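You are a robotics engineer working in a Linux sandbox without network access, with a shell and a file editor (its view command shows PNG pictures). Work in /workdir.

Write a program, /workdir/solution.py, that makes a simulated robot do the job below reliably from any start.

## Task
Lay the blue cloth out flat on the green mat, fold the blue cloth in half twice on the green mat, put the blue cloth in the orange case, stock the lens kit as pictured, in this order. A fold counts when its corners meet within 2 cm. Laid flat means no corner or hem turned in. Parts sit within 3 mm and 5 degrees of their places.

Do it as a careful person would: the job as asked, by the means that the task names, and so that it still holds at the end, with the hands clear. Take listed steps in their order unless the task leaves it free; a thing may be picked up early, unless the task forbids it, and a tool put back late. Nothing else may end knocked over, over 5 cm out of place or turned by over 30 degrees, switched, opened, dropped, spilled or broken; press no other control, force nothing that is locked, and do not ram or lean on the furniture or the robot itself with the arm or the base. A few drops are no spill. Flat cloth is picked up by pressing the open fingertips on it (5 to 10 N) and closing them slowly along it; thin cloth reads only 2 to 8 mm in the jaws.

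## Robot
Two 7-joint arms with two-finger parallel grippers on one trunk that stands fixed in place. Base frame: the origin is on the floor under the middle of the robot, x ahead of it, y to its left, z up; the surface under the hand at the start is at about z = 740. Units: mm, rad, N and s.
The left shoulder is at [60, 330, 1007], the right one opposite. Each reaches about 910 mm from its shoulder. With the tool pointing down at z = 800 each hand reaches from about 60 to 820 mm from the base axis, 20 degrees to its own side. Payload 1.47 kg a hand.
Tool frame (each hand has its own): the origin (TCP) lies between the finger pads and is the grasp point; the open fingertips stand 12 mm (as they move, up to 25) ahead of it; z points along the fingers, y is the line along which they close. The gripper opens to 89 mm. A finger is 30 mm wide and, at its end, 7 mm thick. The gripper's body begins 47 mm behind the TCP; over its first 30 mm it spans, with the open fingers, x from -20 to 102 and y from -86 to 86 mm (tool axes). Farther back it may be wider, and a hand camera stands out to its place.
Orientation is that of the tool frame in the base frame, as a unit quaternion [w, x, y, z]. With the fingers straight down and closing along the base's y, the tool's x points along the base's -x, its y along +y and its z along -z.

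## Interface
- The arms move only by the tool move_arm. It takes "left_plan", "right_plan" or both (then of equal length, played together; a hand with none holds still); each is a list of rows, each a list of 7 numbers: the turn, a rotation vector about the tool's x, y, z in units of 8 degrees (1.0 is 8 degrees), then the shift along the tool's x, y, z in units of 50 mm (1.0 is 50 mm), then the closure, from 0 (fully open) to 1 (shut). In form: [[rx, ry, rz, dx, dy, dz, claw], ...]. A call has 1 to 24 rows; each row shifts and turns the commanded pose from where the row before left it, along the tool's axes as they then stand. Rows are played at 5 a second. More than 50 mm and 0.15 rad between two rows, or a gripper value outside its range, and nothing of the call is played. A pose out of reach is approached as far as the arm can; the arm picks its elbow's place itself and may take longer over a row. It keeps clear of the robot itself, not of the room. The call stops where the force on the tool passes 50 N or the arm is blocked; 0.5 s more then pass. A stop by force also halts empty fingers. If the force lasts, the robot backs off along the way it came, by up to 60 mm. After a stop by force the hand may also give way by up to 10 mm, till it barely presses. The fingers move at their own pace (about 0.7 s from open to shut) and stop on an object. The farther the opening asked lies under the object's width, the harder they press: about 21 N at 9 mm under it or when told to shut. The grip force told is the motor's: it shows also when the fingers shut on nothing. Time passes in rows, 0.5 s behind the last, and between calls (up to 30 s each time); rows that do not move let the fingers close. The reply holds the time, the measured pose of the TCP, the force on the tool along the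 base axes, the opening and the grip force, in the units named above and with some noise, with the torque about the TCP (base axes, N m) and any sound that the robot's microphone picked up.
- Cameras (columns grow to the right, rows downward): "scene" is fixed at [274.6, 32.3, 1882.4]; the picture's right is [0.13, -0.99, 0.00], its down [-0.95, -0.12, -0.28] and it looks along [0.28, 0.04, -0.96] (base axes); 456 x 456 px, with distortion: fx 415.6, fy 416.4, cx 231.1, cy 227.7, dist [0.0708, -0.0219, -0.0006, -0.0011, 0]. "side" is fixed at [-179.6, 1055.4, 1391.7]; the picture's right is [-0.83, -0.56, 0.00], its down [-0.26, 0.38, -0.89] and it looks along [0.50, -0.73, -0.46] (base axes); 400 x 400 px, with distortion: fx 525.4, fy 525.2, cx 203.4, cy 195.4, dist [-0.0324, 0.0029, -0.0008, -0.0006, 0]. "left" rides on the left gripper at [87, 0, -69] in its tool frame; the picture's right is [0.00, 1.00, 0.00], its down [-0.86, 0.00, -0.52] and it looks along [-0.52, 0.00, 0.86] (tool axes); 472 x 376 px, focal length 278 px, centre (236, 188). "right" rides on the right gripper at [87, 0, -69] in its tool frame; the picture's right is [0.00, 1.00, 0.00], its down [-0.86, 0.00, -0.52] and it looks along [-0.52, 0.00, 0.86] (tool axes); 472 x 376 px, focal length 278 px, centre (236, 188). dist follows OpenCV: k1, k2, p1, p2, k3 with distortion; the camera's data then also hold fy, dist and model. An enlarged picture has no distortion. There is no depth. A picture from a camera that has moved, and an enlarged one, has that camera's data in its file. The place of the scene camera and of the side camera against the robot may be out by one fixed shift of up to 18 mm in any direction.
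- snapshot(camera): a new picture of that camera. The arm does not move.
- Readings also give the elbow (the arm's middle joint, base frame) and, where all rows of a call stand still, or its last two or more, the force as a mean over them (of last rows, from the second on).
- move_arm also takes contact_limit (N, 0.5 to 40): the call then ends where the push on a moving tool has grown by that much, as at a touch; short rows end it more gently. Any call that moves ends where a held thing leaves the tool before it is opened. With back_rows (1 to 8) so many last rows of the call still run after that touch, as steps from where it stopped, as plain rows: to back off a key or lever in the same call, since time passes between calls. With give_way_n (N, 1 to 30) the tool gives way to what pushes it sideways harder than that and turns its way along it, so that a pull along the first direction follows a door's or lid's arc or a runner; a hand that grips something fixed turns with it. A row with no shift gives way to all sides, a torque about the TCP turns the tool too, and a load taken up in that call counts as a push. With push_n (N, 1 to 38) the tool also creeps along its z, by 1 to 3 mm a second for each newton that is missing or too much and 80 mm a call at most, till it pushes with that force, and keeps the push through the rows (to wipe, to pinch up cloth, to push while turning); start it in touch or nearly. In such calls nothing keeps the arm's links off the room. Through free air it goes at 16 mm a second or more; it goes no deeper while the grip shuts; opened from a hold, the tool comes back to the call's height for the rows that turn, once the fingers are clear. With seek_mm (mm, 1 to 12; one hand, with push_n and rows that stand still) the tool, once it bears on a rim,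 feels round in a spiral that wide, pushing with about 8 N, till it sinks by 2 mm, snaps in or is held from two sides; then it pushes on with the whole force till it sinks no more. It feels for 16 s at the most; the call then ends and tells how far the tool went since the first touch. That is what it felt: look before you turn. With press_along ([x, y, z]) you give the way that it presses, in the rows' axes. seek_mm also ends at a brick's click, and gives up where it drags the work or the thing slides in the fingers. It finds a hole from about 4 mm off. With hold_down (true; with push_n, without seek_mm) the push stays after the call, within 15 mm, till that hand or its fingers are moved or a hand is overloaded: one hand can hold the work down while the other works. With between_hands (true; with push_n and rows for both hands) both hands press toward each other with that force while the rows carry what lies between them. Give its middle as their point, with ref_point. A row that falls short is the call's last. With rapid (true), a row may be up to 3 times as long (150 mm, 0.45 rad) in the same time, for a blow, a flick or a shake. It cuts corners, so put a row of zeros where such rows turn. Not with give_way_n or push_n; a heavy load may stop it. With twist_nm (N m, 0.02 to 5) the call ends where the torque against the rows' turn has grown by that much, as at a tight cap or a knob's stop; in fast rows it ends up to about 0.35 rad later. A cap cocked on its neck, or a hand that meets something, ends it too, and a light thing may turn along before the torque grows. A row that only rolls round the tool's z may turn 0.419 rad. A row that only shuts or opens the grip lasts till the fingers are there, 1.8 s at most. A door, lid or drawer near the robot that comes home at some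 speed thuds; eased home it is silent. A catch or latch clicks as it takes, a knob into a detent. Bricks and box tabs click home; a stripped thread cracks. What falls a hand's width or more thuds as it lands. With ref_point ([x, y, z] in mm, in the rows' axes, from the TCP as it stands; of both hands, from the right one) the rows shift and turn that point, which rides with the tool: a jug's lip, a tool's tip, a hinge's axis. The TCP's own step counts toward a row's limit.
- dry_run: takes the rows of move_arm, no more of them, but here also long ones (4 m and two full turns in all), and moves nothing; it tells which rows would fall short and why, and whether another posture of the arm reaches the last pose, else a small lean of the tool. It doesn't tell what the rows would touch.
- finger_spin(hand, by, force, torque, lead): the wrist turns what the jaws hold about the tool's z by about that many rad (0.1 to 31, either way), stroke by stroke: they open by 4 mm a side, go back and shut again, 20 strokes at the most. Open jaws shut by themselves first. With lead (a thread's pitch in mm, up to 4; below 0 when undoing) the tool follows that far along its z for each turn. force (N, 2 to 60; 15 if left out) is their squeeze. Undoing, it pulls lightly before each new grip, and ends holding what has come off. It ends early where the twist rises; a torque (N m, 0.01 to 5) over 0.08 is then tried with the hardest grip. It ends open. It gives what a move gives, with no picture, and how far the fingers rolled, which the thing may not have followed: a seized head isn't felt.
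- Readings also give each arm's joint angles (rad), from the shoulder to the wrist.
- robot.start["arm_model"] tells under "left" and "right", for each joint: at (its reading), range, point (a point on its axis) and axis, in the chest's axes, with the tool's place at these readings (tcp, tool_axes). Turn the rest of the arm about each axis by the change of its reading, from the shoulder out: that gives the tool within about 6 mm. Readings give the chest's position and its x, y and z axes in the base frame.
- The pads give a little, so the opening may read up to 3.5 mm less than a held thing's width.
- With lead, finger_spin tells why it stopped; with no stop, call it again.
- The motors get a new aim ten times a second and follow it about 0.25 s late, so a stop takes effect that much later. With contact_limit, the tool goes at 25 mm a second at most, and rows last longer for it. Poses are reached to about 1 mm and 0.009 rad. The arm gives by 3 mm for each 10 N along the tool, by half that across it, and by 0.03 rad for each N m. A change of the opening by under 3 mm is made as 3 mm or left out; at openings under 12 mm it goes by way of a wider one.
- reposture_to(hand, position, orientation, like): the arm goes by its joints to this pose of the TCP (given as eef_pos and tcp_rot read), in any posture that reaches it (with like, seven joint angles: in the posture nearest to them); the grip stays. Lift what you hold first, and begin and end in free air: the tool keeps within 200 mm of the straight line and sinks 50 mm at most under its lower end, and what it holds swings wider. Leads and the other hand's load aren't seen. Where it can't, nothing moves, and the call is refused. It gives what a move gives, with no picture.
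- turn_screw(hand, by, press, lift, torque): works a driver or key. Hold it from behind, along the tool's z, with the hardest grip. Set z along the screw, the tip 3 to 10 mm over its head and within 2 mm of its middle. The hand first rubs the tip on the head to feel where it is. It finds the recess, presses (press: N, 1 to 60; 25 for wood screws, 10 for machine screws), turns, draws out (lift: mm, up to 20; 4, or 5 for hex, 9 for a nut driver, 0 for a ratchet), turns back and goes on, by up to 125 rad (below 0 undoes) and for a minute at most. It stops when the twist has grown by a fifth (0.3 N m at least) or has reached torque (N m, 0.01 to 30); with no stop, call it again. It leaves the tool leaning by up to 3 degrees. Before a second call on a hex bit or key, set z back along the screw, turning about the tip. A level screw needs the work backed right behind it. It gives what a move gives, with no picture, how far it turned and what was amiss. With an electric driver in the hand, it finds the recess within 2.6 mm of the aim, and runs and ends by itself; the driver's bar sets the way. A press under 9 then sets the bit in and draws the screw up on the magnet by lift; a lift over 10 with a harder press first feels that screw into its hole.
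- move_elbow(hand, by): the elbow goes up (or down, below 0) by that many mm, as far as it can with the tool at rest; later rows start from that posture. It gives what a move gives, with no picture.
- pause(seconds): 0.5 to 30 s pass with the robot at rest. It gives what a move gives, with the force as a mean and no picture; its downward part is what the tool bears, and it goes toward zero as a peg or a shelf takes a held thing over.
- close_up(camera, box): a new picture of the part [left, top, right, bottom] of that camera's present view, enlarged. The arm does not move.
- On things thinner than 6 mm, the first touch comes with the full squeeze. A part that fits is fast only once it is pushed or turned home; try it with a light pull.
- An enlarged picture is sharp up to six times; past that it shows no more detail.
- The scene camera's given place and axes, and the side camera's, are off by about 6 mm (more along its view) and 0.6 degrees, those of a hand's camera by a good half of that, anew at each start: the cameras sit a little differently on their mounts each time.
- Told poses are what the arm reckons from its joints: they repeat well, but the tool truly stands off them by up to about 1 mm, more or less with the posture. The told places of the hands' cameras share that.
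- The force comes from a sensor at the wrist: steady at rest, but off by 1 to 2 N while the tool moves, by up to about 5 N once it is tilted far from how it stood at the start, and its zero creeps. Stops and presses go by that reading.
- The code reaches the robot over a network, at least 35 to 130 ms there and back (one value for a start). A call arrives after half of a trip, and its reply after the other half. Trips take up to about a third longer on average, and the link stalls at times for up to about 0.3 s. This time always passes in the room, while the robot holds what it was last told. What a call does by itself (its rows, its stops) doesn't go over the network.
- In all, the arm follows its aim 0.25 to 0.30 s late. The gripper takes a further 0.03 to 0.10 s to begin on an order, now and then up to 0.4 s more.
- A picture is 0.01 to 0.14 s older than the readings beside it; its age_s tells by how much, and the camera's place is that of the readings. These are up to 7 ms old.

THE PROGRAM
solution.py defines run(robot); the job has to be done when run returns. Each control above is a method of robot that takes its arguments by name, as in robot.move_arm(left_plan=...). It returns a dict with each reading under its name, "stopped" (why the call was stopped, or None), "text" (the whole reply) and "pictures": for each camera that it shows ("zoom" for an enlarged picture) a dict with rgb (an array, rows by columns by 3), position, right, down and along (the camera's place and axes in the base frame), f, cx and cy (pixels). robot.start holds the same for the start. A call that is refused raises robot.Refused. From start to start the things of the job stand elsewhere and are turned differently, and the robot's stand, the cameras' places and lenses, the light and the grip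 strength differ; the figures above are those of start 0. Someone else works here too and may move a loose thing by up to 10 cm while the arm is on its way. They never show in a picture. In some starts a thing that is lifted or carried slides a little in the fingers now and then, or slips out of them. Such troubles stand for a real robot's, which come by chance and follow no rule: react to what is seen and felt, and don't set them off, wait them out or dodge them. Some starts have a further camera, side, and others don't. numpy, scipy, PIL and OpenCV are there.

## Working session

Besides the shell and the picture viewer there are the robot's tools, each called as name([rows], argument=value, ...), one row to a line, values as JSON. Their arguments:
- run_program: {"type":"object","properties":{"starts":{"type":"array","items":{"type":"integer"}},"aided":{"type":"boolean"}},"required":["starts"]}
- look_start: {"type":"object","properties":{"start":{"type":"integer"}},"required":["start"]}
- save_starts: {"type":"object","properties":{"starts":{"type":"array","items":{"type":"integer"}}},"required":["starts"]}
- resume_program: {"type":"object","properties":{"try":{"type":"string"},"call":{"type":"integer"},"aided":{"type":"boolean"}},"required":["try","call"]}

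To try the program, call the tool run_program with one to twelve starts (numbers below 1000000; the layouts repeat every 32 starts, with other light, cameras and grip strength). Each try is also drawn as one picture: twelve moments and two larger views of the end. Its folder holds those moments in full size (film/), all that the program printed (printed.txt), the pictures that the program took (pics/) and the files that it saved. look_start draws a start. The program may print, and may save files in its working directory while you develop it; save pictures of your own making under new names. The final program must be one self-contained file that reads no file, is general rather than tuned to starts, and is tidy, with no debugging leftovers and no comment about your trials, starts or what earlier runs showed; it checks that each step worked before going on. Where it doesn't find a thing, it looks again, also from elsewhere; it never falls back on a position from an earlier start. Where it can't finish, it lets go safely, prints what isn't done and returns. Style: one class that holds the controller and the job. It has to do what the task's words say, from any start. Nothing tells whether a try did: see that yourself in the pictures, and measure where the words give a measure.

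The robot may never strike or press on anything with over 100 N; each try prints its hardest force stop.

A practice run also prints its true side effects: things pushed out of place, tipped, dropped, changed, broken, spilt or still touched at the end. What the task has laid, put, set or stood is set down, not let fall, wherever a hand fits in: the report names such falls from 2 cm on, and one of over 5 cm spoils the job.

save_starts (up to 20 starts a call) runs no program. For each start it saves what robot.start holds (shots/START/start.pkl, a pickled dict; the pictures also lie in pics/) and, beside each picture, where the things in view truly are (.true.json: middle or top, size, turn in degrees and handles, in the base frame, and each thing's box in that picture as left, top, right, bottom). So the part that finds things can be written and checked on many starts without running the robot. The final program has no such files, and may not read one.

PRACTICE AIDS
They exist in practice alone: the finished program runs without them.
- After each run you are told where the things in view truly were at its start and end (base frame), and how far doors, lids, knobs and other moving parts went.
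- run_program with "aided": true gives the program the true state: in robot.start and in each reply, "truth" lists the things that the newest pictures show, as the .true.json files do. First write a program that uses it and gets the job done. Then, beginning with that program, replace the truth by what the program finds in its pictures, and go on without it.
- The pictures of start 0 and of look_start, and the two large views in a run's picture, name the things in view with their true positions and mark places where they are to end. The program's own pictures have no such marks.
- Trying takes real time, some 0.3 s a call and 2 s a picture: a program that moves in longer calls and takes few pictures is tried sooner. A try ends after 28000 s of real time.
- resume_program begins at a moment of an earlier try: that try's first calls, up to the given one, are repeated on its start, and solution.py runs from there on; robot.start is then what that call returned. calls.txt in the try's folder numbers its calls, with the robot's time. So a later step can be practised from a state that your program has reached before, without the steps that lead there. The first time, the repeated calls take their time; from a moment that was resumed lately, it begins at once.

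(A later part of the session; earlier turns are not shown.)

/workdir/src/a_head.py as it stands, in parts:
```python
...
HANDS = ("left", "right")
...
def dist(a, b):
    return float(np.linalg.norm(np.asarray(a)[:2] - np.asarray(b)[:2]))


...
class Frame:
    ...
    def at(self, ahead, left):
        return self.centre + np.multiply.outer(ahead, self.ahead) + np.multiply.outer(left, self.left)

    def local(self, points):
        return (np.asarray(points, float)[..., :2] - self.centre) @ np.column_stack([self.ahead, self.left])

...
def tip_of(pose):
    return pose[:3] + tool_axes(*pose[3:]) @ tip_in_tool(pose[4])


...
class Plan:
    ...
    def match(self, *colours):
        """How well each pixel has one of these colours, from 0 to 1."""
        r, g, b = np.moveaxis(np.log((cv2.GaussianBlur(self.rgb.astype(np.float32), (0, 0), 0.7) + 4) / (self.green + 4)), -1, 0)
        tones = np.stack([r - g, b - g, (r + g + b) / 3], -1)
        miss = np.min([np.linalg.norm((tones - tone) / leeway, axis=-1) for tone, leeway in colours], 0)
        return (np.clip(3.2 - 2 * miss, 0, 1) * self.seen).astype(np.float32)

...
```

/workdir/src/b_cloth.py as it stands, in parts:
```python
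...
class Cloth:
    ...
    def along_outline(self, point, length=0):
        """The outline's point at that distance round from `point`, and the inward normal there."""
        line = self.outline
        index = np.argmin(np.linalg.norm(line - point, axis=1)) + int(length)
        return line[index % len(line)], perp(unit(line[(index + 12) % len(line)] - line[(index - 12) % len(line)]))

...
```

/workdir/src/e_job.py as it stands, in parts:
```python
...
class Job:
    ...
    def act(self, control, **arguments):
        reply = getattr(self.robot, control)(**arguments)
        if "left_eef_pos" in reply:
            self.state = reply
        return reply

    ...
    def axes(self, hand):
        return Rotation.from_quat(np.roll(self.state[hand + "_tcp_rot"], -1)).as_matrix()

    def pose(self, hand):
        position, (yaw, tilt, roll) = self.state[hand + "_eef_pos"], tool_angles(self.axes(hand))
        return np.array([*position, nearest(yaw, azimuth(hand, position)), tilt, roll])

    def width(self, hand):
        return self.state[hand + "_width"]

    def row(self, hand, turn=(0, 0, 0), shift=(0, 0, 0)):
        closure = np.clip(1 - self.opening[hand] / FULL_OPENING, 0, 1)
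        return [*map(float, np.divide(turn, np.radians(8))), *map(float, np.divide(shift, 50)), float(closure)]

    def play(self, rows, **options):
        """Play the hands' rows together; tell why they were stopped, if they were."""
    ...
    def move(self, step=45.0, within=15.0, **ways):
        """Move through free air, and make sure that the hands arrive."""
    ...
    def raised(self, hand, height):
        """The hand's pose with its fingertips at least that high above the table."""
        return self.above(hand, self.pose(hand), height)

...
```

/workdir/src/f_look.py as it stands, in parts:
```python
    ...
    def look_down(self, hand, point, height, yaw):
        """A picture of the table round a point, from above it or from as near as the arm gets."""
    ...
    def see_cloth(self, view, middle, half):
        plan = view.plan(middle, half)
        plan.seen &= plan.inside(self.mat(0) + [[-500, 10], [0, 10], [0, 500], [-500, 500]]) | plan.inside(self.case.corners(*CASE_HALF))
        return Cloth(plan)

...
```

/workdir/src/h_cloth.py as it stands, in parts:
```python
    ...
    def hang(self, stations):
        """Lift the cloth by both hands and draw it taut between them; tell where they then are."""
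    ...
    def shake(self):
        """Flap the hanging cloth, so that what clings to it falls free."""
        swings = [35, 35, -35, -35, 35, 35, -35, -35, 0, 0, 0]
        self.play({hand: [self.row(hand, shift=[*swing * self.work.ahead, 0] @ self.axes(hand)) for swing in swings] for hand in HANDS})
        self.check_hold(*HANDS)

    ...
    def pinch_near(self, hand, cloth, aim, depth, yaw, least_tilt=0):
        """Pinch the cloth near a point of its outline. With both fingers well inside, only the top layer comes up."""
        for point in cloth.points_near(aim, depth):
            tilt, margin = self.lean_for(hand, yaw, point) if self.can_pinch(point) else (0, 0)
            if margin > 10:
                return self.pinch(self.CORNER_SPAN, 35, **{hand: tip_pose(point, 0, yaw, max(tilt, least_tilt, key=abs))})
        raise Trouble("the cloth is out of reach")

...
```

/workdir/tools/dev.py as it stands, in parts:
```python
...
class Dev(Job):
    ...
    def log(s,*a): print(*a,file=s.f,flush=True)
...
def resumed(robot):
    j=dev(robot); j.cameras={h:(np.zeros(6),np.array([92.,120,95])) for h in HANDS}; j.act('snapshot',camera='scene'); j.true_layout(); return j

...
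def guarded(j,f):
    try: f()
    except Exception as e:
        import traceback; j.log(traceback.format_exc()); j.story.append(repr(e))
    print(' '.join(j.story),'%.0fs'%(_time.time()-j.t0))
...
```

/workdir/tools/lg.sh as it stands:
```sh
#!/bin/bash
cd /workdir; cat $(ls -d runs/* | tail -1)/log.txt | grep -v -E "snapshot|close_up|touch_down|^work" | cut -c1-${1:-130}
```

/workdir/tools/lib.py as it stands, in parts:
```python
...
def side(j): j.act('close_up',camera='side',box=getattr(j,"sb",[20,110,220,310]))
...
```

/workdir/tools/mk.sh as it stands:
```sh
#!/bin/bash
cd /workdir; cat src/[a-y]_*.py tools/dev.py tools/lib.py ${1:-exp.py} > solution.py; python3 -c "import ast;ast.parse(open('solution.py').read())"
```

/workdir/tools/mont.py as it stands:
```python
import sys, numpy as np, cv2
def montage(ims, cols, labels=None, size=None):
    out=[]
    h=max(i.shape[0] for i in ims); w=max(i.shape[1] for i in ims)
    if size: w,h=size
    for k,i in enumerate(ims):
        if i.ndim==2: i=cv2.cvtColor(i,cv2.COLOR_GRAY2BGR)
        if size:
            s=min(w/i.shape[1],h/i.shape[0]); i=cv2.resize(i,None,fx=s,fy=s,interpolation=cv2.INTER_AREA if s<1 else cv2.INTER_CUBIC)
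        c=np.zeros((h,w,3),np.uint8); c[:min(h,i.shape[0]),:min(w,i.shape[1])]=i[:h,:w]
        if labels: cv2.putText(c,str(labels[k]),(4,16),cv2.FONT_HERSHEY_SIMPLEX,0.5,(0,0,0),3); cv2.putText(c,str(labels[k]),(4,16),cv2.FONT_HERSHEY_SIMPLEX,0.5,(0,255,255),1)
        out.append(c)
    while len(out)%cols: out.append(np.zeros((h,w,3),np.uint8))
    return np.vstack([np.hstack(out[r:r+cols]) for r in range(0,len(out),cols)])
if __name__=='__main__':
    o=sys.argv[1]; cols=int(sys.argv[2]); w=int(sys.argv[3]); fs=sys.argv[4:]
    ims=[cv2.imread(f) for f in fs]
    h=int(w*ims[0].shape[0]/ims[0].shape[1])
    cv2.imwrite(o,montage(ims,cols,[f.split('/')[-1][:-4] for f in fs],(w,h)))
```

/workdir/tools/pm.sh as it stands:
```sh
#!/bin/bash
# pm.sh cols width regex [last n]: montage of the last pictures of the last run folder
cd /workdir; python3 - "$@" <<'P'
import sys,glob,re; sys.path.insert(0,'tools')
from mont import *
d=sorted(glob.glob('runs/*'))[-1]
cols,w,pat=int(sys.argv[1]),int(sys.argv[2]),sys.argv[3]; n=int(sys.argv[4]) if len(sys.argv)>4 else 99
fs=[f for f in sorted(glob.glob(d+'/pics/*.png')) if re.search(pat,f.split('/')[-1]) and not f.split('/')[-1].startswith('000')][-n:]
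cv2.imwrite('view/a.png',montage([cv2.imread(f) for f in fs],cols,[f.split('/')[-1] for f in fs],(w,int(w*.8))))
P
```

run_program(starts=[0,1,2,4,5,7,8,16,31], aided=true)

```text
start 0: the program ran to its end; ended at 340 s after 137 calls; force stops 0; side effects: none; picture: runs/083_start0/film.png
truly, at the start (base frame, mm): blue cloth middle [642.0, 220.0, 762.0], its own corners [[654.0, 307.0, 742.0], [592.0, 231.0, 741.0], [580.0, 141.0, 741.0], [684.0, 220.0, 741.0]], 19% lying open; green mat top [675.0, 55.0, 740.0], turned 90.0 degrees; orange case top [632.0, -132.0, 744.0], turned 87.0 degrees; lens kit case middle [629.0, -170.0, 754.0], turned -93.0 degrees; lens fluid bottle middle [407.0, -216.0, 778.0], turned -12.0 degrees; swab tube middle [437.0, -364.0, 781.0], turned 64.0 degrees; tissue pot middle [460.0, -151.0, 763.0], turned -72.0 degrees; pen torch middle [444.0, -263.0, 772.0], turned -169.0 degrees; pocket microscope middle [520.0, -369.0, 764.0], turned -96.0 degrees; leaflet middle [883.0, -145.0, 873.0], turned -87.0 degrees; guide frame middle [585.0, -670.0, 745.0], turned -94.0 degrees
truly, at the end (base frame, mm): blue cloth middle [630.0, -124.0, 748.0], its own corners [[581.0, -43.0, 746.0], [583.0, -46.0, 750.0], [565.0, -44.0, 746.0], [571.0, -45.0, 748.0]], 27% lying open; green mat top [675.0, 55.0, 740.0], turned 90.0 degrees; orange case top [632.0, -132.0, 744.0], turned 87.0 degrees; lens kit case middle [629.0, -170.0, 754.0], turned -93.0 degrees; lens fluid bottle middle [407.0, -216.0, 778.0], turned -12.0 degrees; swab tube middle [437.0, -364.0, 781.0], turned 64.0 degrees; tissue pot middle [460.0, -151.0, 763.0], turned -72.0 degrees; pen torch middle [444.0, -263.0, 772.0], turned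 -169.0 degrees; pocket microscope middle [520.0, -369.0, 764.0], turned -96.0 degrees
e e 19 D d2 l274/2 A s296/2/2 a67 70 T 81 g 98 F [12] G [[13]] C [[18]] t339 670s

start 1: the program ran to its end; ended at 657 s after 255 calls; force stops 0; side effects: none; picture: runs/083_start1/film.png
truly, at the start (base frame, mm): blue cloth middle [667.0, 159.0, 758.0], its own corners [[616.0, 245.0, 743.0], [616.0, 148.0, 741.0], [625.0, 71.0, 741.0], [737.0, 159.0, 741.0]], 23% lying open; green mat top [725.0, 55.0, 740.0], turned 90.0 degrees; orange case top [689.0, -176.0, 744.0], turned 11.0 degrees; lens kit case middle [652.0, -183.0, 754.0], turned -169.0 degrees; lens fluid bottle middle [456.0, -77.0, 778.0], turned 133.0 degrees; swab tube middle [435.0, -222.0, 781.0], turned -139.0 degrees; tissue pot middle [466.0, -377.0, 763.0], turned -12.0 degrees; pen torch middle [570.0, -372.0, 772.0], turned -39.0 degrees; pocket microscope middle [450.0, -284.0, 764.0], turned 52.0 degrees
truly, at the end (base frame, mm): blue cloth middle [679.0, -187.0, 747.0], its own corners [[591.0, -147.0, 746.0], [592.0, -148.0, 745.0], [592.0, -150.0, 745.0], [591.0, -142.0, 749.0]], 25% lying open; green mat top [725.0, 55.0, 740.0], turned 90.0 degrees; orange case top [689.0, -176.0, 744.0], turned 11.0 degrees; lens kit case middle [652.0, -183.0, 754.0], turned -169.0 degrees; lens fluid bottle middle [658.0, -369.0, 778.0], turned 126.0 degrees; swab tube middle [435.0, -222.0, 781.0], turned -139.0 degrees; tissue pot middle [466.0, -377.0, 763.0], turned -12.0 degrees; pen torch middle [570.0, -372.0, 772.0], turned -39.0 degrees; pocket microscope middle [450.0, -284.0, 764.0], turned 52.0 degrees; leaflet middle [929.0, -151.0, 873.0], turned -91.0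 degrees
e e m 23 D d2 l352/1 A s345/1/2 a41 A s226/2/2 a57 A s270/2/2 a42 A s284/2/2 31 D d1 l325/2 A s320/2/2 a41 A s264/2/2 a62 67 T 84 g 98 A s261/2/2 86 g 97 g 100 F [6] G e [[10]] C TimeoutError() 1574s

start 2: the program ran to its end; ended at 766 s after 298 calls; force stops 0; side effects: none; picture: runs/083_start2/film.png
truly, at the start (base frame, mm): blue cloth middle [650.0, 222.0, 756.0], its own corners [[658.0, 323.0, 746.0], [609.0, 248.0, 745.0], [552.0, 143.0, 741.0], [714.0, 196.0, 741.0]], 26% lying open; green mat top [725.0, 55.0, 740.0], turned 90.0 degrees; orange case top [708.0, -130.0, 744.0], turned 85.0 degrees; lens kit case middle [705.0, -169.0, 754.0], turned -95.0 degrees; lens fluid bottle middle [546.0, -146.0, 778.0], turned -130.0 degrees; swab tube middle [529.0, -282.0, 781.0], turned -174.0 degrees; tissue pot middle [451.0, -170.0, 763.0], turned -98.0 degrees; pen torch middle [557.0, 79.0, 772.0], turned 45.0 degrees; pocket microscope middle [477.0, 42.0, 764.0], turned -80.0 degrees
truly, at the end (base frame, mm): blue cloth middle [647.0, 230.0, 744.0], its own corners [[737.0, 46.0, 743.0], [492.0, 179.0, 746.0], [595.0, 422.0, 749.0], [671.0, 271.0, 741.0]], 69% lying open; green mat top [725.0, 55.0, 740.0], turned 90.0 degrees; orange case top [708.0, -130.0, 744.0], turned 85.0 degrees; lens kit case middle [705.0, -169.0, 754.0], turned -95.0 degrees; lens fluid bottle middle [640.0, -379.0, 778.0], turned -156.0 degrees; swab tube middle [529.0, -282.0, 781.0], turned -174.0 degrees; tissue pot middle [451.0, -170.0, 763.0], turned -98.0 degrees; pen torch middle [559.0, -368.0, 772.0], turned 2.0 degrees; pocket microscope middle [479.0, -359.0, 764.0], turned -126.0 degrees; leaflet middle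 [937.0, -113.0, 873.0], turned -89.0 degrees
e e m m m 26 D d1 l373/2 A s359/2/3 a37 A s219/2/3 a55 A s305/2/3 a32 A s261/2/3 31 D d0 l242/3 28 D d1 l161/3 [32] D d2 l237/2 28 D d0 l297/2 A s311/2/2 a37 ! 41 D d0 ! 41 D d1 ! [40] D d2 l236/3 28 D d3 l309/2 A s345/2/2 a34 A s262/2/2 a68 A s255/2/2 a64 Trouble('the cloth did not get folded and into the case') 2171s

start 4: the program ran to its end; ended at 795 s after 294 calls; force stops 0; side effects: none; picture: runs/083_start4/film.png
truly, at the start (base frame, mm): blue cloth middle [691.0, 106.0, 760.0], its own corners [[667.0, 211.0, 745.0], [649.0, 127.0, 741.0], [657.0, 1.0, 741.0], [754.0, 132.0, 741.0]], 22% lying open; green mat top [725.0, 5.0, 740.0], turned 90.0 degrees; orange case top [677.0, -203.0, 744.0], turned 83.0 degrees; lens kit case middle [673.0, -241.0, 754.0], turned -97.0 degrees; lens fluid bottle middle [636.0, -12.0, 778.0], turned -131.0 degrees; swab tube middle [482.0, -136.0, 781.0], turned 146.0 degrees; tissue pot middle [485.0, -227.0, 763.0], turned -95.0 degrees; pen torch middle [436.0, -50.0, 772.0], turned -126.0 degrees; pocket microscope middle [591.0, -435.0, 764.0], turned -172.0 degrees
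truly, at the end (base frame, mm): blue cloth middle [694.0, 197.0, 748.0], its own corners [[725.0, -15.0, 745.0], [616.0, 206.0, 741.0], [664.0, 371.0, 764.0], [600.0, 229.0, 745.0]], 31% lying open; green mat top [725.0, 5.0, 740.0], turned 90.0 degrees; orange case top [677.0, -203.0, 744.0], turned 83.0 degrees; lens kit case middle [673.0, -241.0, 754.0], turned -97.0 degrees; lens fluid bottle middle [479.0, -409.0, 778.0], turned -170.0 degrees; swab tube middle [450.0, -160.0, 781.0], turned 145.0 degrees; tissue pot middle [485.0, -227.0, 763.0], turned -95.0 degrees; pen torch middle [469.0, -319.0, 772.0], turned -162.0 degrees; pocket microscope middle [591.0, -435.0, 764.0], turned -172.0 degrees; leaflet middle [937.0, -148.0, 873.0], turned -87.0 degrees; burnt lens middle [785.0, 640.0, 755.0], turned 90.0 degrees; lens coaster middle [785.0, 640.0, 743.0], turned -90.0 degrees
e e m m m 22 D d1 ! 24 D d2 l367/2 A s357/2/2 a38 A s215/2/2 a25 A s291/2/2 a24 A s331/2/2 24 D d7 l365/3 A s338/3/3 a28 A s240/3/3 a31 A s265/3/3 a37 A s269/2/3 38 D d0 l237/2 28 D d2 l160/3 19 D d3 l349/2 A s335/2/3 a36 A s257/3/3 a25 A s299/3/3 a25 A s324/2/3 TimeoutError() 2619s

start 5: the program ran to its end; ended at 679 s after 256 calls; force stops 0; side effects: lk cloth is still touched; picture: runs/083_start5/film.png
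truly, at the start (base frame, mm): blue cloth middle [560.0, 102.0, 763.0], its own corners [[509.0, 191.0, 744.0], [515.0, 95.0, 740.0], [576.0, -18.0, 741.0], [629.0, 146.0, 740.0]], 26% lying open; green mat top [625.0, 5.0, 740.0], turned 90.0 degrees; orange case top [594.0, -306.0, 744.0], turned 81.0 degrees; lens kit case middle [588.0, -344.0, 754.0], turned -99.0 degrees; lens fluid bottle middle [379.0, -378.0, 778.0], turned -163.0 degrees; swab tube middle [401.0, -202.0, 781.0], turned -69.0 degrees; tissue pot middle [550.0, -80.0, 763.0], turned 4.0 degrees; pen torch middle [362.0, -118.0, 772.0], turned -86.0 degrees; pocket microscope middle [414.0, -442.0, 764.0], turned 95.0 degrees
truly, at the end (base frame, mm): blue cloth middle [540.0, 149.0, 776.0], its own corners [[445.0, 95.0, 841.0], [525.0, 315.0, 741.0], [524.0, 191.0, 813.0], [595.0, 20.0, 754.0]], 36% lying open; green mat top [625.0, 5.0, 740.0], turned 90.0 degrees; orange case top [594.0, -306.0, 744.0], turned 81.0 degrees; lens kit case middle [588.0, -344.0, 754.0], turned -99.0 degrees; lens fluid bottle middle [379.0, -378.0, 778.0], turned -163.0 degrees; swab tube middle [360.0, -209.0, 781.0], turned -68.0 degrees; tissue pot middle [371.0, -288.0, 763.0], turned -16.0 degrees; pen torch middle [350.0, -438.0, 772.0], turned -141.0 degrees; pocket microscope middle [414.0, -442.0, 764.0], turned 95.0 degrees; leaflet middle [842.0, -180.0, 873.0], turned -91.0 degrees
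e e m m m 26 D d1 ! 26 D d2 l381/2 A s373/2/2 a44 A s240/2/2 a56 A s328/2/2 a27 A s287/4/2 30 D d6 l335/2 A s359/2/3 a37 A s265/2/3 a32 A s297/2/3 a35 A s295/3/3 39 D d0 l308/2 A s326/2/2 a36 A s263/2/2 a38 A s225/2/2 a45 ! TimeoutError() 1960s

start 7: the program ran to its end; ended at 625 s after 236 calls; force stops 0; side effects: none; picture: runs/083_start7/film.png
truly, at the start (base frame, mm): blue cloth middle [741.0, 313.0, 760.0], its own corners [[676.0, 399.0, 741.0], [698.0, 289.0, 741.0], [721.0, 180.0, 741.0], [765.0, 347.0, 741.0]], 24% lying open; green mat top [775.0, 105.0, 740.0], turned 90.0 degrees; orange case top [735.0, -340.0, 744.0], turned -94.0 degrees; lens kit case middle [738.0, -301.0, 754.0], turned 86.0 degrees; lens fluid bottle middle [572.0, -157.0, 778.0], turned -170.0 degrees; swab tube middle [508.0, -32.0, 781.0], turned -102.0 degrees; tissue pot middle [720.0, -107.0, 763.0], turned 33.0 degrees; pen torch middle [496.0, -235.0, 772.0], turned -123.0 degrees; pocket microscope middle [548.0, -332.0, 764.0], turned 32.0 degrees; guide frame middle [685.0, -620.0, 745.0], turned -94.0 degrees
truly, at the end (base frame, mm): blue cloth middle [669.0, 236.0, 754.0], its own corners [[661.0, 143.0, 741.0], [663.0, 202.0, 745.0], [610.0, 122.0, 742.0], [641.0, 222.0, 743.0]], 20% lying open; green mat top [775.0, 105.0, 740.0], turned 90.0 degrees; orange case top [735.0, -340.0, 744.0], turned -94.0 degrees; lens kit case middle [738.0, -301.0, 754.0], turned 86.0 degrees; lens fluid bottle middle [491.0, -188.0, 778.0], turned -120.0 degrees; swab tube middle [501.0, -297.0, 781.0], turned 178.0 degrees; tissue pot middle [490.0, -348.0, 763.0], turned 22.0 degrees; pen torch middle [496.0, -235.0, 772.0], turned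 -123.0 degrees; pocket microscope middle [560.0, -348.0, 764.0], turned 30.0 degrees
e e m m m m 24 D d3 l347/2 A s343/2/2 a40 A s235/3/2 a27 A s327/2/2 a26 A s309/2/2 34 D d2 l346/2 A s332/2/3 a34 A s261/3/3 a31 A s239/3/3 a29 A s300/2/3 40 D d1 l232/3 32 D d1 l181/3 TimeoutError() 1629s

start 8: the program ran to its end; ended at 646 s after 241 calls; force stops 0; side effects: none; picture: runs/083_start8/film.png
truly, at the start (base frame, mm): blue cloth middle [614.0, 302.0, 763.0], its own corners [[580.0, 386.0, 746.0], [586.0, 288.0, 741.0], [628.0, 192.0, 741.0], [672.0, 336.0, 742.0]], 20% lying open; green mat top [675.0, 105.0, 740.0], turned 90.0 degrees; orange case top [621.0, -122.0, 744.0], turned 14.0 degrees; lens kit case middle [584.0, -131.0, 754.0], turned -166.0 degrees; lens fluid bottle middle [507.0, 131.0, 778.0], turned 107.0 degrees; swab tube middle [502.0, -338.0, 781.0], turned 110.0 degrees; tissue pot middle [665.0, 73.0, 763.0], turned 145.0 degrees; pen torch middle [391.0, -272.0, 772.0], turned 51.0 degrees; pocket microscope middle [564.0, 107.0, 764.0], turned 151.0 degrees
truly, at the end (base frame, mm): blue cloth middle [567.0, 357.0, 753.0], its own corners [[623.0, 320.0, 741.0], [616.0, 370.0, 744.0], [482.0, 241.0, 741.0], [516.0, 281.0, 746.0]], 31% lying open; green mat top [675.0, 105.0, 740.0], turned 90.0 degrees; orange case top [621.0, -122.0, 744.0], turned 14.0 degrees; lens kit case middle [584.0, -131.0, 754.0], turned -166.0 degrees; lens fluid bottle middle [601.0, -317.0, 778.0], turned 83.0 degrees; swab tube middle [502.0, -338.0, 781.0], turned 110.0 degrees; tissue pot middle [400.0, -206.0, 763.0], turned 151.0 degrees; pen torch middle [391.0, -272.0, 772.0], turned 51.0 degrees; pocket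 microscope middle [429.0, -328.0, 764.0], turned 112.0 degrees; burnt lens middle [735.0, 740.0, 755.0], turned 90.0 degrees; lens coaster middle [735.0, 740.0, 743.0], turned -90.0 degrees
e e m m m 20 D d2 l270/2 A s305/2/2 a51 ! 54 D d1 l364/2 A s373/2/2 a39 A s236/3/2 a27 ! 31 D d4 l348/2 A s366/3/3 a28 A s265/3/3 a22 A s336/3/3 a25 A s241/3/3 28 D d2 l223/2 32 D d1 l239/2 TimeoutError() 1850s

start 16: the program ran to its end; ended at 625 s after 235 calls; force stops 0; side effects: none; picture: runs/083_start16/film.png
truly, at the start (base frame, mm): blue cloth middle [537.0, 112.0, 763.0], its own corners [[501.0, 178.0, 744.0], [521.0, 82.0, 741.0], [555.0, 9.0, 741.0], [568.0, 148.0, 741.0]], 19% lying open; green mat top [625.0, -45.0, 740.0], turned 90.0 degrees; orange case top [602.0, -233.0, 744.0], turned 75.0 degrees; lens kit case middle [592.0, -271.0, 754.0], turned -105.0 degrees; lens fluid bottle middle [421.0, -45.0, 778.0], turned 14.0 degrees; swab tube middle [332.0, -345.0, 781.0], turned -49.0 degrees; tissue pot middle [420.0, -290.0, 763.0], turned -5.0 degrees; pen torch middle [402.0, -439.0, 772.0], turned 120.0 degrees; pocket microscope middle [475.0, -54.0, 764.0], turned 115.0 degrees; guide frame middle [535.0, -770.0, 745.0], turned -94.0 degrees
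truly, at the end (base frame, mm): blue cloth middle [507.0, 169.0, 743.0], its own corners [[364.0, 318.0, 741.0], [363.0, 29.0, 741.0], [649.0, 20.0, 743.0], [632.0, 304.0, 741.0]], 93% lying open; green mat top [625.0, -45.0, 740.0], turned 90.0 degrees; orange case top [602.0, -233.0, 744.0], turned 75.0 degrees; lens kit case middle [592.0, -271.0, 754.0], turned -105.0 degrees; lens fluid bottle middle [479.0, -468.0, 778.0], turned -43.0 degrees; swab tube middle [332.0, -345.0, 781.0], turned -49.0 degrees; tissue pot middle [420.0, -290.0, 763.0], turned -5.0 degrees; pen torch middle [402.0, -439.0, 772.0], turned 120.0 degrees; pocket microscope middle [380.0, -198.0, 764.0], turned 124.0 degrees; burnt lens middle [685.0, 590.0, 755.0], turned 90.0 degrees; lens coaster middle [685.0, 590.0, 743.0], turned -90.0 degrees
e e m m 19 D d3 l287/3 A s294/3/2 a41 ! 47 D d0 l308/2 A s343/2/2 a43 A s264/2/2 a65 A s241/2/2 a63 66 T 88 g 97 A s273/2/10 87 g 96 T 84 g 98 A s278/2/2 82 g TimeoutError() 1283s

start 31: the program ran to its end; ended at 576 s after 231 calls; force stops 0; side effects: none; picture: runs/083_start31/film.png
truly, at the start (base frame, mm): blue cloth middle [684.0, 369.0, 757.0], its own corners [[659.0, 464.0, 741.0], [616.0, 379.0, 741.0], [622.0, 276.0, 741.0], [772.0, 348.0, 741.0]], 30% lying open; green mat top [675.0, 155.0, 740.0], turned 90.0 degrees; orange case top [643.0, -14.0, 744.0], turned 85.0 degrees; lens kit case middle [639.0, -52.0, 754.0], turned -95.0 degrees; lens fluid bottle middle [468.0, -31.0, 778.0], turned -93.0 degrees; swab tube middle [431.0, -144.0, 781.0], turned 143.0 degrees; tissue pot middle [460.0, 159.0, 763.0], turned 14.0 degrees; pen torch middle [545.0, -286.0, 772.0], turned -119.0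 degrees; pocket microscope middle [591.0, -293.0, 764.0], turned -14.0 degrees
truly, at the end (base frame, mm): blue cloth middle [446.0, 166.0, 742.0], its own corners [[425.0, 325.0, 742.0], [338.0, 52.0, 744.0], [337.0, 46.0, 745.0], [420.0, 324.0, 742.0]], 51% lying open; green mat top [675.0, 155.0, 740.0], turned 90.0 degrees; orange case top [643.0, -14.0, 744.0], turned 85.0 degrees; lens kit case middle [639.0, -52.0, 754.0], turned -95.0 degrees; lens fluid bottle middle [468.0, -31.0, 778.0], turned -95.0 degrees; swab tube middle [431.0, -144.0, 781.0], turned 143.0 degrees; tissue pot middle [448.0, -250.0, 763.0], turned -24.0 degrees; pen torch middle [545.0, -286.0, 772.0], turned -119.0 degrees; pocket microscope middle [591.0, -293.0, 764.0], turned -14.0 degrees; leaflet middle [888.0, -65.0, 873.0], turned -87.0 degrees
e e m 30 D d1 l241/2 36 D d0 l255/2 31 D d2 l275/2 A s301/2/2 a38 A s234/2/2 a66 72 T 84 g 98 A s260/2/2 89 g 98 g 97 T e 88 g 100 F [4] G ! Trouble('the cloth did not get folded and into the case') 1203s
```

```bash
cd /workdir; grep -h TELL runs/083_*/log.txt | cut -c1-150 | sort | uniq -c; python3 - <<'P'
import sys,glob,re; sys.path.insert(0,'tools')
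from mont import *
ims=[];L=[]
for s in (2,4,5,7,8):
    fs=sorted(glob.glob(f'runs/083_start{s}/v*.jpg'))
    fs=[f for f in fs if 'unfurl' in f][:8]
    for f in fs:
        im=cv2.imread(f); ims.append(im); L.append(f'{s}:'+f.split('/')[-1][4:7])
cv2.imwrite('view/a.png',montage(ims,8,L,(245,245)))
P
```

```text
      2 ## TELL Handling the cloth: stopped in row 2 (left hand): the held thing left the tool; the commanded pose is now the measured one.
      1 ## TELL Handling the cloth: stopped in row 9 (left hand): the held thing left the tool; the commanded pose is now the measured one.
      7 ## TELL Handling the cloth: the left hand does not hold the cloth.
```

View /workdir/view/a.png

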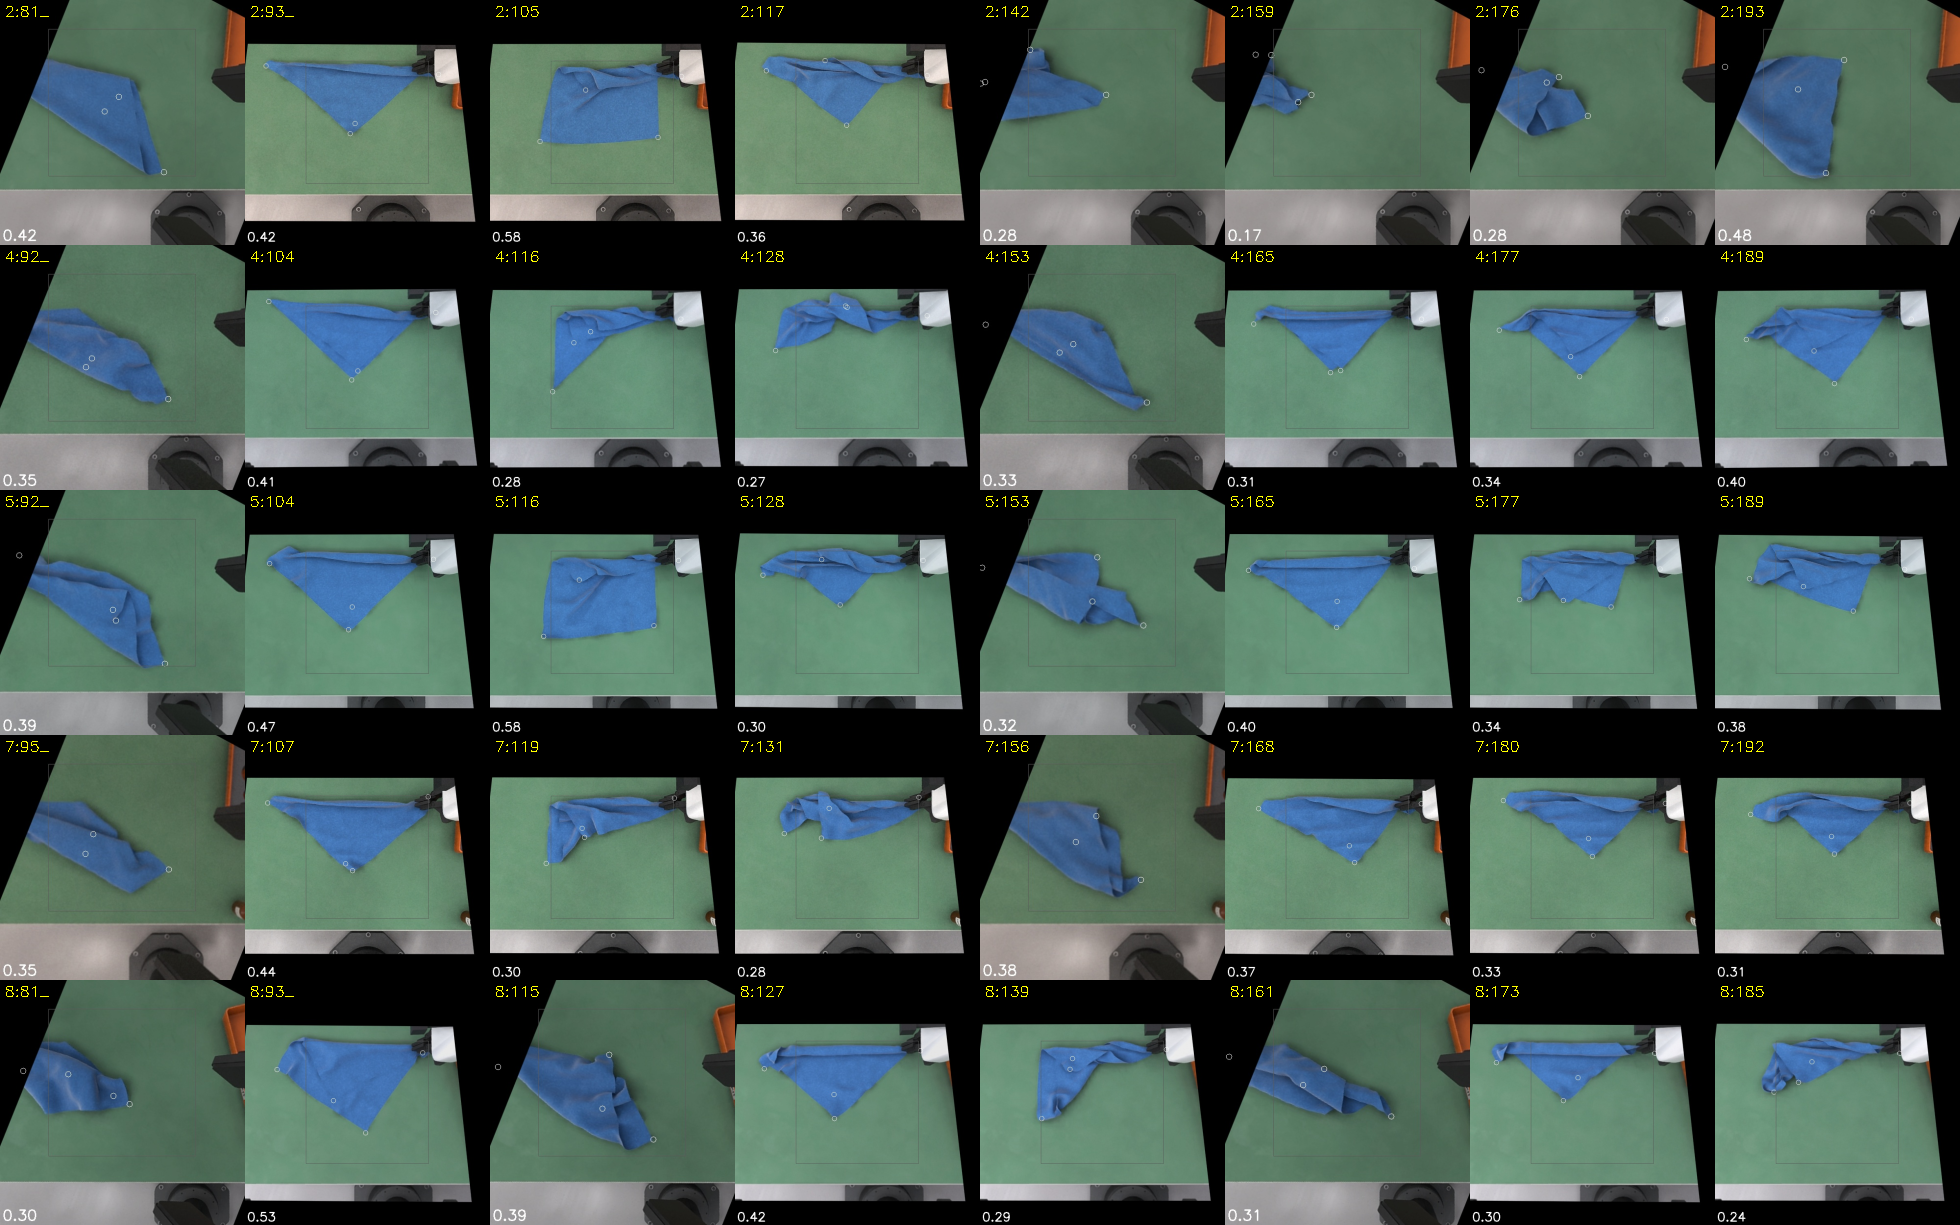

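```bash
cd /workdir && for s in 2 4 5 7 8 16; do grep -B2 "TELL" runs/083_start$s/log.txt | grep -v TELL | grep -v '^--' | cut -c1-110 | sed "s/^/$s: /" ; done | grep -v "^..*## " | head -24; grep -h "note span" runs/083_start{2,4,5,7,8}/log.txt | head -0; for s in 2 4 5 7 8; do echo $s $(grep "note span" runs/083_start$s/log.txt | head -4| cut -c14-); done
cat > exp.py <<'E'
def run(robot):
    j=resumed(robot); work=j.work
    def C(tag):
        j.act('snapshot',camera='scene'); c=np.array(j.T['blue cloth']['own_corners'])-[0,0,740]; j.log('##',tag,c.astype(int).tolist(),tip_of(j.pose('left')).round()-[0,0,740],j.width('left'))
    def f():
        cloth=j.see_cloth(j.look_down("left", work.at(-20, 40), 520, work.angle), work.centre, 300); C('start')
        held = tip_of(j.pose("right"))
        lowest = min(cloth.outline, key=lambda point: work.local(point) @ [1, 0.15] + 3 * max(240 - dist(point, held), 0))
        j.pinch_near("left", cloth, cloth.along_outline(lowest, -50)[0], 38, work.angle + 90); C('pinched')
        j.sb=[60,130,260,330]; side(j)
        j.move(step=15,left=j.raised('left',90)); C('up'); side(j)
        sides = j.hang([(-90, 300, 0), (-245, 300, 0)]); C('hang'); j.sb=[60,40,340,320]; side(j)
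        j.shake(); C('shaken'); side(j)
        for amp in (80,):
            j.play({hand: [j.row(hand, shift=[*s * work.ahead, 0] @ j.axes(hand)) for s in (amp,amp,-amp,-amp,amp,amp,-amp,-amp,0,0,0)] for hand in HANDS},rapid=True); C('hard'); side(j)
    guarded(j,f)
E
tools/mk.sh
```

```text
2: 208 t515 pinch<pinch_near<unfurl L[634, 228, 1, 90, 0, 0] F[-2, 1, 7] w1.4 q[0.0, 0.6, 0.2, -0.2, 1.9] 
2: 209 t516 move<pinch<pinch_near L[633, 228, 21, 90, 0, 0] F[0, 1, 0] w0.7 q[0.0, 0.6, 0.2, -0.2, 1.9] 
2: 218 t543 pinch<take_anywhere<draw_out L[594, 174, 1, 96, 0, 0] F[0, 0, 6] w0.0 q[0.1, 0.6, 0.2, -0.2, 2.1] 
2: 219 t545 move<pinch<take_anywhere L[593, 175, 21, 96, 0, 0] F[0, 1, 0] w0.0 q[0.1, 0.5, 0.2, -0.2, 2.1] 
2: 228 t566 move<take_anywhere<draw_out L[593, 173, 109, 100, 0, 0] F[0, 1, 0] w1.4 q[0.1, 0.4, 0.2, -0.1, 2.1] 
2: 229 t569 move<draw_out<unfurl L[465, 8, 435, 60, 0, 0] F[0, 1, 0] w0.7 q[0.3, 0.3, 0.5, -0.2, 1.8] 
4: 75 t141 move<take_anywhere<draw_out L[678, 25, 110, -30, 0, 0] F[0, 1, 0] w1.2 q[0.3, 0.9, 0.3, -0.2, 0.0] 
4: 76 t144 move<draw_out<unfurl L[565, 89, 243, 29, 0, 0] F[0, 0, 0] w0.0 q[0.3, 0.3, 0.2, -0.1, 1.0] stopped in 
5: 76 t139 pinch<take_anywhere<draw_out L[580, 12, 0, -9, 0, 0] F[-1, 0, 7] w0.0 q[0.3, 0.7, 0.3, -0.3, 0.6] 
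5: 77 t140 move<pinch<take_anywhere L[579, 14, 20, -9, 0, 0] F[0, 0, 0] w0.0 q[0.3, 0.7, 0.3, -0.3, 0.6] 
5: 253 t675 pinch<pinch_near<unfurl L[490, 137, 1, 90, 0, -1] F[0, 0, 7] w0.7 q[0.5, 0.3, -0.0, 0.0, 2.0] 
5: 254 t676 move<pinch<pinch_near L[488, 139, 21, 90, 0, 0] F[0, 0, 0] w0.7 q[0.5, 0.3, -0.0, 0.0, 2.0] 
8: 96 t223 pinch<pinch_near<unfurl L[550, 229, 1, 90, 0, 0] F[-1, -1, 5] w0.0 q[0.1, 0.4, 0.1, -0.1, 1.8] 
8: 97 t224 move<pinch<pinch_near L[549, 229, 22, 90, 0, 0] F[0, 0, 0] w0.0 q[0.1, 0.4, 0.1, -0.1, 1.8] stopped in
8: 142 t357 pinch<pinch_near<unfurl L[576, 324, 1, 90, 0, -1] F[0, -2, 6] w1.2 q[-0.0, 0.5, 0.0, -0.0, 1.6] 
8: 143 t358 move<pinch<pinch_near L[574, 324, 21, 90, 0, 0] F[1, -1, -1] w0.8 q[-0.0, 0.4, 0.0, -0.0, 1.6] stoppe
16: 82 t193 pinch<pinch_near<unfurl L[557, 143, 1, 90, 0, 0] F[-2, 0, 8] w0.0 q[0.2, 0.5, 0.2, -0.1, 2.0] 
16: 83 t194 move<pinch<pinch_near L[555, 144, 21, 90, 0, 0] F[0, 0, 0] w0.0 q[0.2, 0.5, 0.2, -0.1, 2.0] 
2 359.7 2.0 2.7 219.3 2.0 2.7 305.0 2.0 2.7 261.7 2.4 2.7
4 357.3 2.3 2.0 215.8 2.3 2.0 291.6 2.0 2.0 331.2 2.3 2.0
5 373.8 1.6 2.0 240.1 2.0 2.0 328.1 2.0 2.0 287.9 3.6 2.0
7 343.4 2.4 2.1 235.1 2.8 2.1 327.8 2.1 2.1 309.3 2.1 2.1
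8 305.4 2.4 2.0 373.2 1.6 2.0 236.8 2.8 2.0 366.6 2.8 2.8
```

resume_program(try="083_start4", call=104, aided=true)

```text
start 4: the program ran to its end; ended at 250 s after 24 calls; force stops 0; side effects: lk cloth is still touched; picture: runs/084_start4/film.png
truly, at the start (base frame, mm): blue cloth middle [691.0, 106.0, 760.0], its own corners [[667.0, 211.0, 745.0], [649.0, 127.0, 741.0], [657.0, 1.0, 741.0], [754.0, 132.0, 741.0]], 22% lying open; green mat top [725.0, 5.0, 740.0], turned 90.0 degrees; orange case top [677.0, -203.0, 744.0], turned 83.0 degrees; lens kit case middle [673.0, -241.0, 754.0], turned -97.0 degrees; lens fluid bottle middle [636.0, -12.0, 778.0], turned -131.0 degrees; swab tube middle [482.0, -136.0, 781.0], turned 146.0 degrees; tissue pot middle [485.0, -227.0, 763.0], turned -95.0 degrees; pen torch middle [436.0, -50.0, 772.0], turned -126.0 degrees; pocket microscope middle [591.0, -435.0, 764.0], turned -172.0 degrees
truly, at the end (base frame, mm): blue cloth middle [353.0, 156.0, 962.0], its own corners [[381.0, 311.0, 831.0], [327.0, 225.0, 1015.0], [348.0, -9.0, 1037.0], [296.0, 82.0, 834.0]], 16% lying open; green mat top [725.0, 5.0, 740.0], turned 90.0 degrees; orange case top [677.0, -203.0, 744.0], turned 83.0 degrees; lens kit case middle [673.0, -241.0, 754.0], turned -97.0 degrees; lens fluid bottle middle [479.0, -409.0, 778.0], turned -170.0 degrees; swab tube middle [450.0, -160.0, 781.0], turned 145.0 degrees; tissue pot middle [485.0, -227.0, 763.0], turned -95.0 degrees; pen torch middle [469.0, -319.0, 772.0], turned -162.0 degrees; pocket microscope middle [591.0, -435.0, 764.0], turned -172.0 degrees
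 148s
```

```bash
cd /workdir && tools/lg.sh 200 | grep "##"; tools/pm.sh 5 380 zoom 5
```

```text
## start [[746, 404, 9], [576, 186, 3], [719, -5, 27], [554, 201, 1]] [507. 200. 399.] 88.4
## pinched [[746, 404, 9], [594, 194, 1], [718, -5, 26], [554, 201, 1]] [625. 217.  19.] 2.0
## up [[689, 406, 6], [623, 190, 51], [719, -4, 27], [554, 201, 1]] [626. 217.  90.] 2.3
## hang [[352, 315, 91], [324, 226, 276], [346, -9, 299], [325, 67, 90]] [346. 273. 301.] 2.0
## shaken [[393, 316, 96], [326, 226, 275], [346, -9, 299], [322, 69, 89]] [346. 273. 301.] 2.0
## hard [[431, 311, 108], [327, 225, 275], [348, -9, 297], [346, 64, 87]] [345. 272. 301.] 2.3
```

View /workdir/view/a.png

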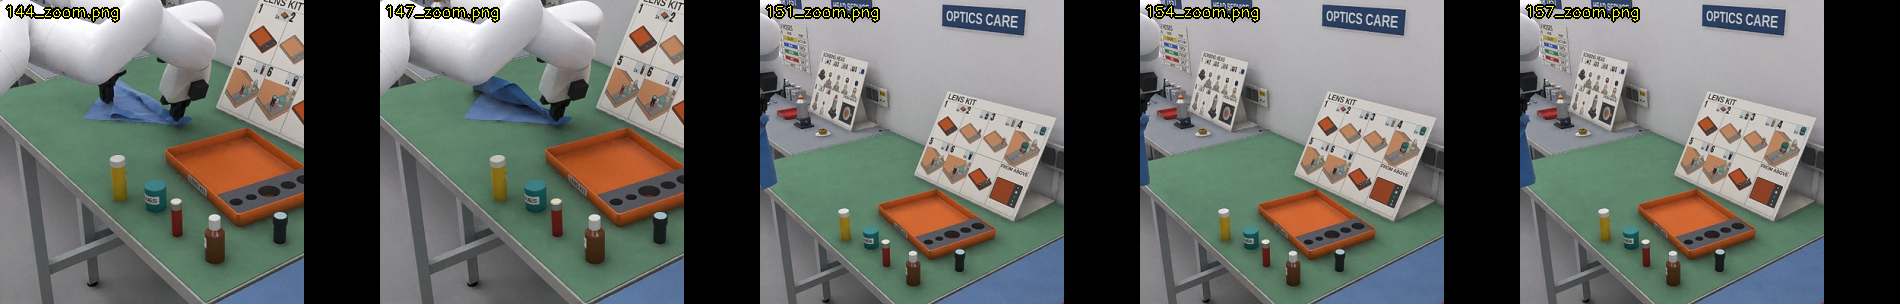

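```bash
cd /workdir && sed -n '/^104 /,/^116 /p' runs/083_start4/log.txt | cut -c1-190; echo; sed -n '/^107 /,/^119 /p' runs/083_start7/log.txt | grep -E "close_up|pinch<|carry|feel<hang"| cut -c1-190; echo; tools/lg.sh 150 | grep -E "pinch<|carry|feel<hang"
```

```text
104 close_up [[746, 404, 749], [576, 186, 743], [719, -5, 768], [554, 201, 741]] 0.41 770.0
## note area 38.4
105 t219 move<touch_down<pinch L[624, 215, 35, 90, 0, 0] F[0, 0, 1] w39.6 q[0.3, 0.6, -0.1, 0.0, 1.7] 
106 t221 feel<touch_down<pinch L[623, 216, 1, 90, 0, 0] F[0, 0, 1] w39.6 q[0.3, 0.6, -0.1, 0.1, 1.7] stopped in row 5 (left hand): the force on the tool changed by as much as was asked; the 
107 t226 pinch<pinch_near<unfurl L[624, 215, 1, 90, 0, 0] F[1, 0, 6] w2.3 q[0.3, 0.6, -0.1, 0.1, 1.7] 
108 t227 move<pinch<pinch_near L[623, 215, 21, 90, 0, 0] F[0, 0, 0] w2.3 q[0.3, 0.6, -0.1, 0.1, 1.7] 
## lay_away
109 t232 move<carry<hang L[340, 232, 298, 90, -8, 0] F[0, 0, 0] w2.3 q[0.2, -0.7, 0.0, 0.1, 1.8] R[340, 41, 300, 90, 25, 0] F[0, 0, 0] w2.0 q[0.5, -0.3, 0.3, 0.5, -1.0] 
110 t234 feel<hang<lay_away L[340, 262, 299, 90, -8, 0] F[0, -2, 0] w2.3 q[0.2, -0.7, -0.0, 0.1, 1.7] stopped in row 4 (left hand): the force on the tool changed by as much as was asked; the
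## note span 215.8 2.3 2.0
111 t237 shake<lay_away<unfurl L[340, 261, 298, 90, -8, 0] F[0, -2, 0] w2.3 q[0.2, -0.7, -0.0, 0.1, 1.7] R[340, 42, 300, 90, 25, 0] F[1, 2, 0] w2.0 q[0.5, -0.3, 0.3, 0.5, -1.0] 
112 t242 move<carry<lay_away L[709, 257, 11, 90, -8, 0] F[0, -1, 1] w2.3 q[0.1, 0.8, -0.1, 0.2, 1.5] R[710, 42, 9, 90, 25, 0] F[0, 2, 1] w2.0 q[0.3, 1.2, 0.2, 0.3, -1.3] 
113 t243 set_jaws<unfurl<open_cloth L[709, 258, 11, 90, -8, 0] F[0, 0, 0] w64.4 q[0.1, 0.8, -0.1, 0.2, 1.5] 
114 t247 move<look_down<unfurl L[503, 202, 399, 0, 19, 0] F[0, 0, 0] w88.4 q[0.3, -0.3, 0.0, -0.1, 0.3] 
116 close_up [[525, 309, 741], [672, 216, 755], [703, -5, 747], [645, 257, 747]] 0.28 775.0

107 close_up [[768, 295, 744], [602, 87, 744], [783, -98, 741], [619, 104, 742]] 0.44 778.0
110 t241 pinch<pinch_near<unfurl L[681, 127, 2, 90, 0, 0] F[-3, 0, 8] w2.8 q[0.4, 0.9, -0.1, 0.1, 1.8] 
111 t242 move<pinch<pinch_near L[681, 127, 20, 90, 0, 0] F[0, 0, 0] w2.8 q[0.4, 0.8, -0.1, 0.1, 1.8] 
112 t247 move<carry<hang L[391, 118, 301, 90, -8, 0] F[0, 0, 0] w2.8 q[0.5, -0.3, 0.0, 0.1, 2.1] R[391, -71, 300, 90, 40, 0] F[0, 0, -2] w2.1 q[0.3, -0.4, 0.0, 0.8, -1.5] 
113 t250 feel<hang<lay_away L[391, 169, 301, 90, -8, 0] F[0, -3, 0] w2.8 q[0.5, -0.4, -0.1, 0.1, 2.0] stopped in row 7 (left hand): the force on the tool changed by as much as was asked; the
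115 t258 move<carry<lay_away L[760, 163, 11, 90, -8, 0] F[0, -1, 1] w2.8 q[0.2, 1.2, -0.1, 0.2, 1.7] R[759, -70, 10, 90, 40, 0] F[1, 1, -2] w2.1 q[0.2, 1.2, -0.0, 0.8, -1.8] 
119 close_up [[620, 213, 741], [684, 119, 747], [780, -101, 741], [706, 125, 764]] 0.3 780.0

8 t234 pinch<pinch_near L[627, 217, 1, 90, 0, -1] F[0, 0, 7] w2.3 q[0.3, 0.6, -0.1, 0.1, 1.7] 
9 t235 move<pinch<pinch_near L[625, 217, 19, 90, 0, 0] F[0, 0, 0] w2.0 q[0.3, 0.6, -0.1, 0.1, 1.7] 
15 t242 move<carry<hang L[345, 228, 300, 90, -8, 0] F[0, 0, 0] w2.0 q[0.3, -0.6, 0.0, 0.1, 1.8] R[345, 39, 300, 90, 25, 0] F[0, 0, 0] w2.0 q[0.5, -0.3
16 t244 feel<hang L[346, 273, 301, 90, -8, 0] F[0, -2, 0] w2.0 q[0.2, -0.7, -0.1, 0.1, 1.7] stopped in row 6 (left hand): the force on the tool change
```

```bash
cd /workdir && for s in 1 16 31; do grep -E "LOOK open (0.9|1.0)" runs/083_start$s/log.txt | cut -c8-110; echo; done; grep -A12 "## fold_again" runs/083_start31/log.txt | cut -c1-170 | grep -E "##"; python3 - <<'P'
import sys,glob,re; sys.path.insert(0,'tools')
from mont import *
ims=[];L=[]
for s in (1,16,31):
    lines=open(f'runs/083_start{s}/log.txt').read().split('\n')
    ns=[int(lines[i-1].split()[0]) for i,l in enumerate(lines) if re.match(r'## LOOK open (0\.9|1\.0)',l)]
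    for n in (ns+[None]*4)[:4]:
        fs=glob.glob(f'runs/083_start{s}/v*_{n}_look*.jpg')
        ims.append(cv2.imread(fs[0])[90:570,90:570] if fs else np.zeros((9,9,3),np.uint8)); L.append(f'{s}:{n}')
cv2.imwrite('view/a.png',montage(ims,4,L,(440,440)))
P
```

```text
 open 0.98 gaps [277, 292, 293, 295, 406, 412] sides [297.0, 296.0] gap 13 area 0.95 [] top 14.0
 open 0.97 gaps [286, 288, 289, 291, 405, 410] sides [295.0, 297.0] gap 10 area 0.96 [0] top 11.0
 open 1.00 gaps [287, 288, 290, 292, 408, 409] sides [296.0, 293.0] gap 5 area 0.95 [0] top 10.0

 open 0.97 gaps [280, 290, 291, 292, 396, 419] sides [302.0, 297.0] gap 17 area 0.95 [] top 13.0
 open 0.96 gaps [264, 282, 295, 296, 383, 419] sides [299.0, 301.0] gap 28 area 0.95 [] top 22.0
 open 0.98 gaps [285, 288, 291, 291, 401, 415] sides [302.0, 298.0] gap 13 area 0.96 [] top 7.0

 open 0.98 gaps [283, 290, 295, 297, 406, 417] sides [297.0, 296.0] gap 14 area 0.94 [] top 10.0
 open 0.98 gaps [280, 291, 292, 294, 407, 410] sides [297.0, 296.0] gap 11 area 0.95 [0] top 9.0
 open 0.97 gaps [285, 290, 293, 294, 410, 411] sides [297.0, 295.0] gap 19 area 0.93 [] top 15.0
 open 1.00 gaps [288, 289, 293, 296, 410, 414] sides [297.0, 297.0] gap 8 area 0.96 [0] top 7.0

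## fold_again
## note Frame(centre=array([519.8, 145.4]), angle=-16.181594220512196) -149.1 -149.5 -25.3
```

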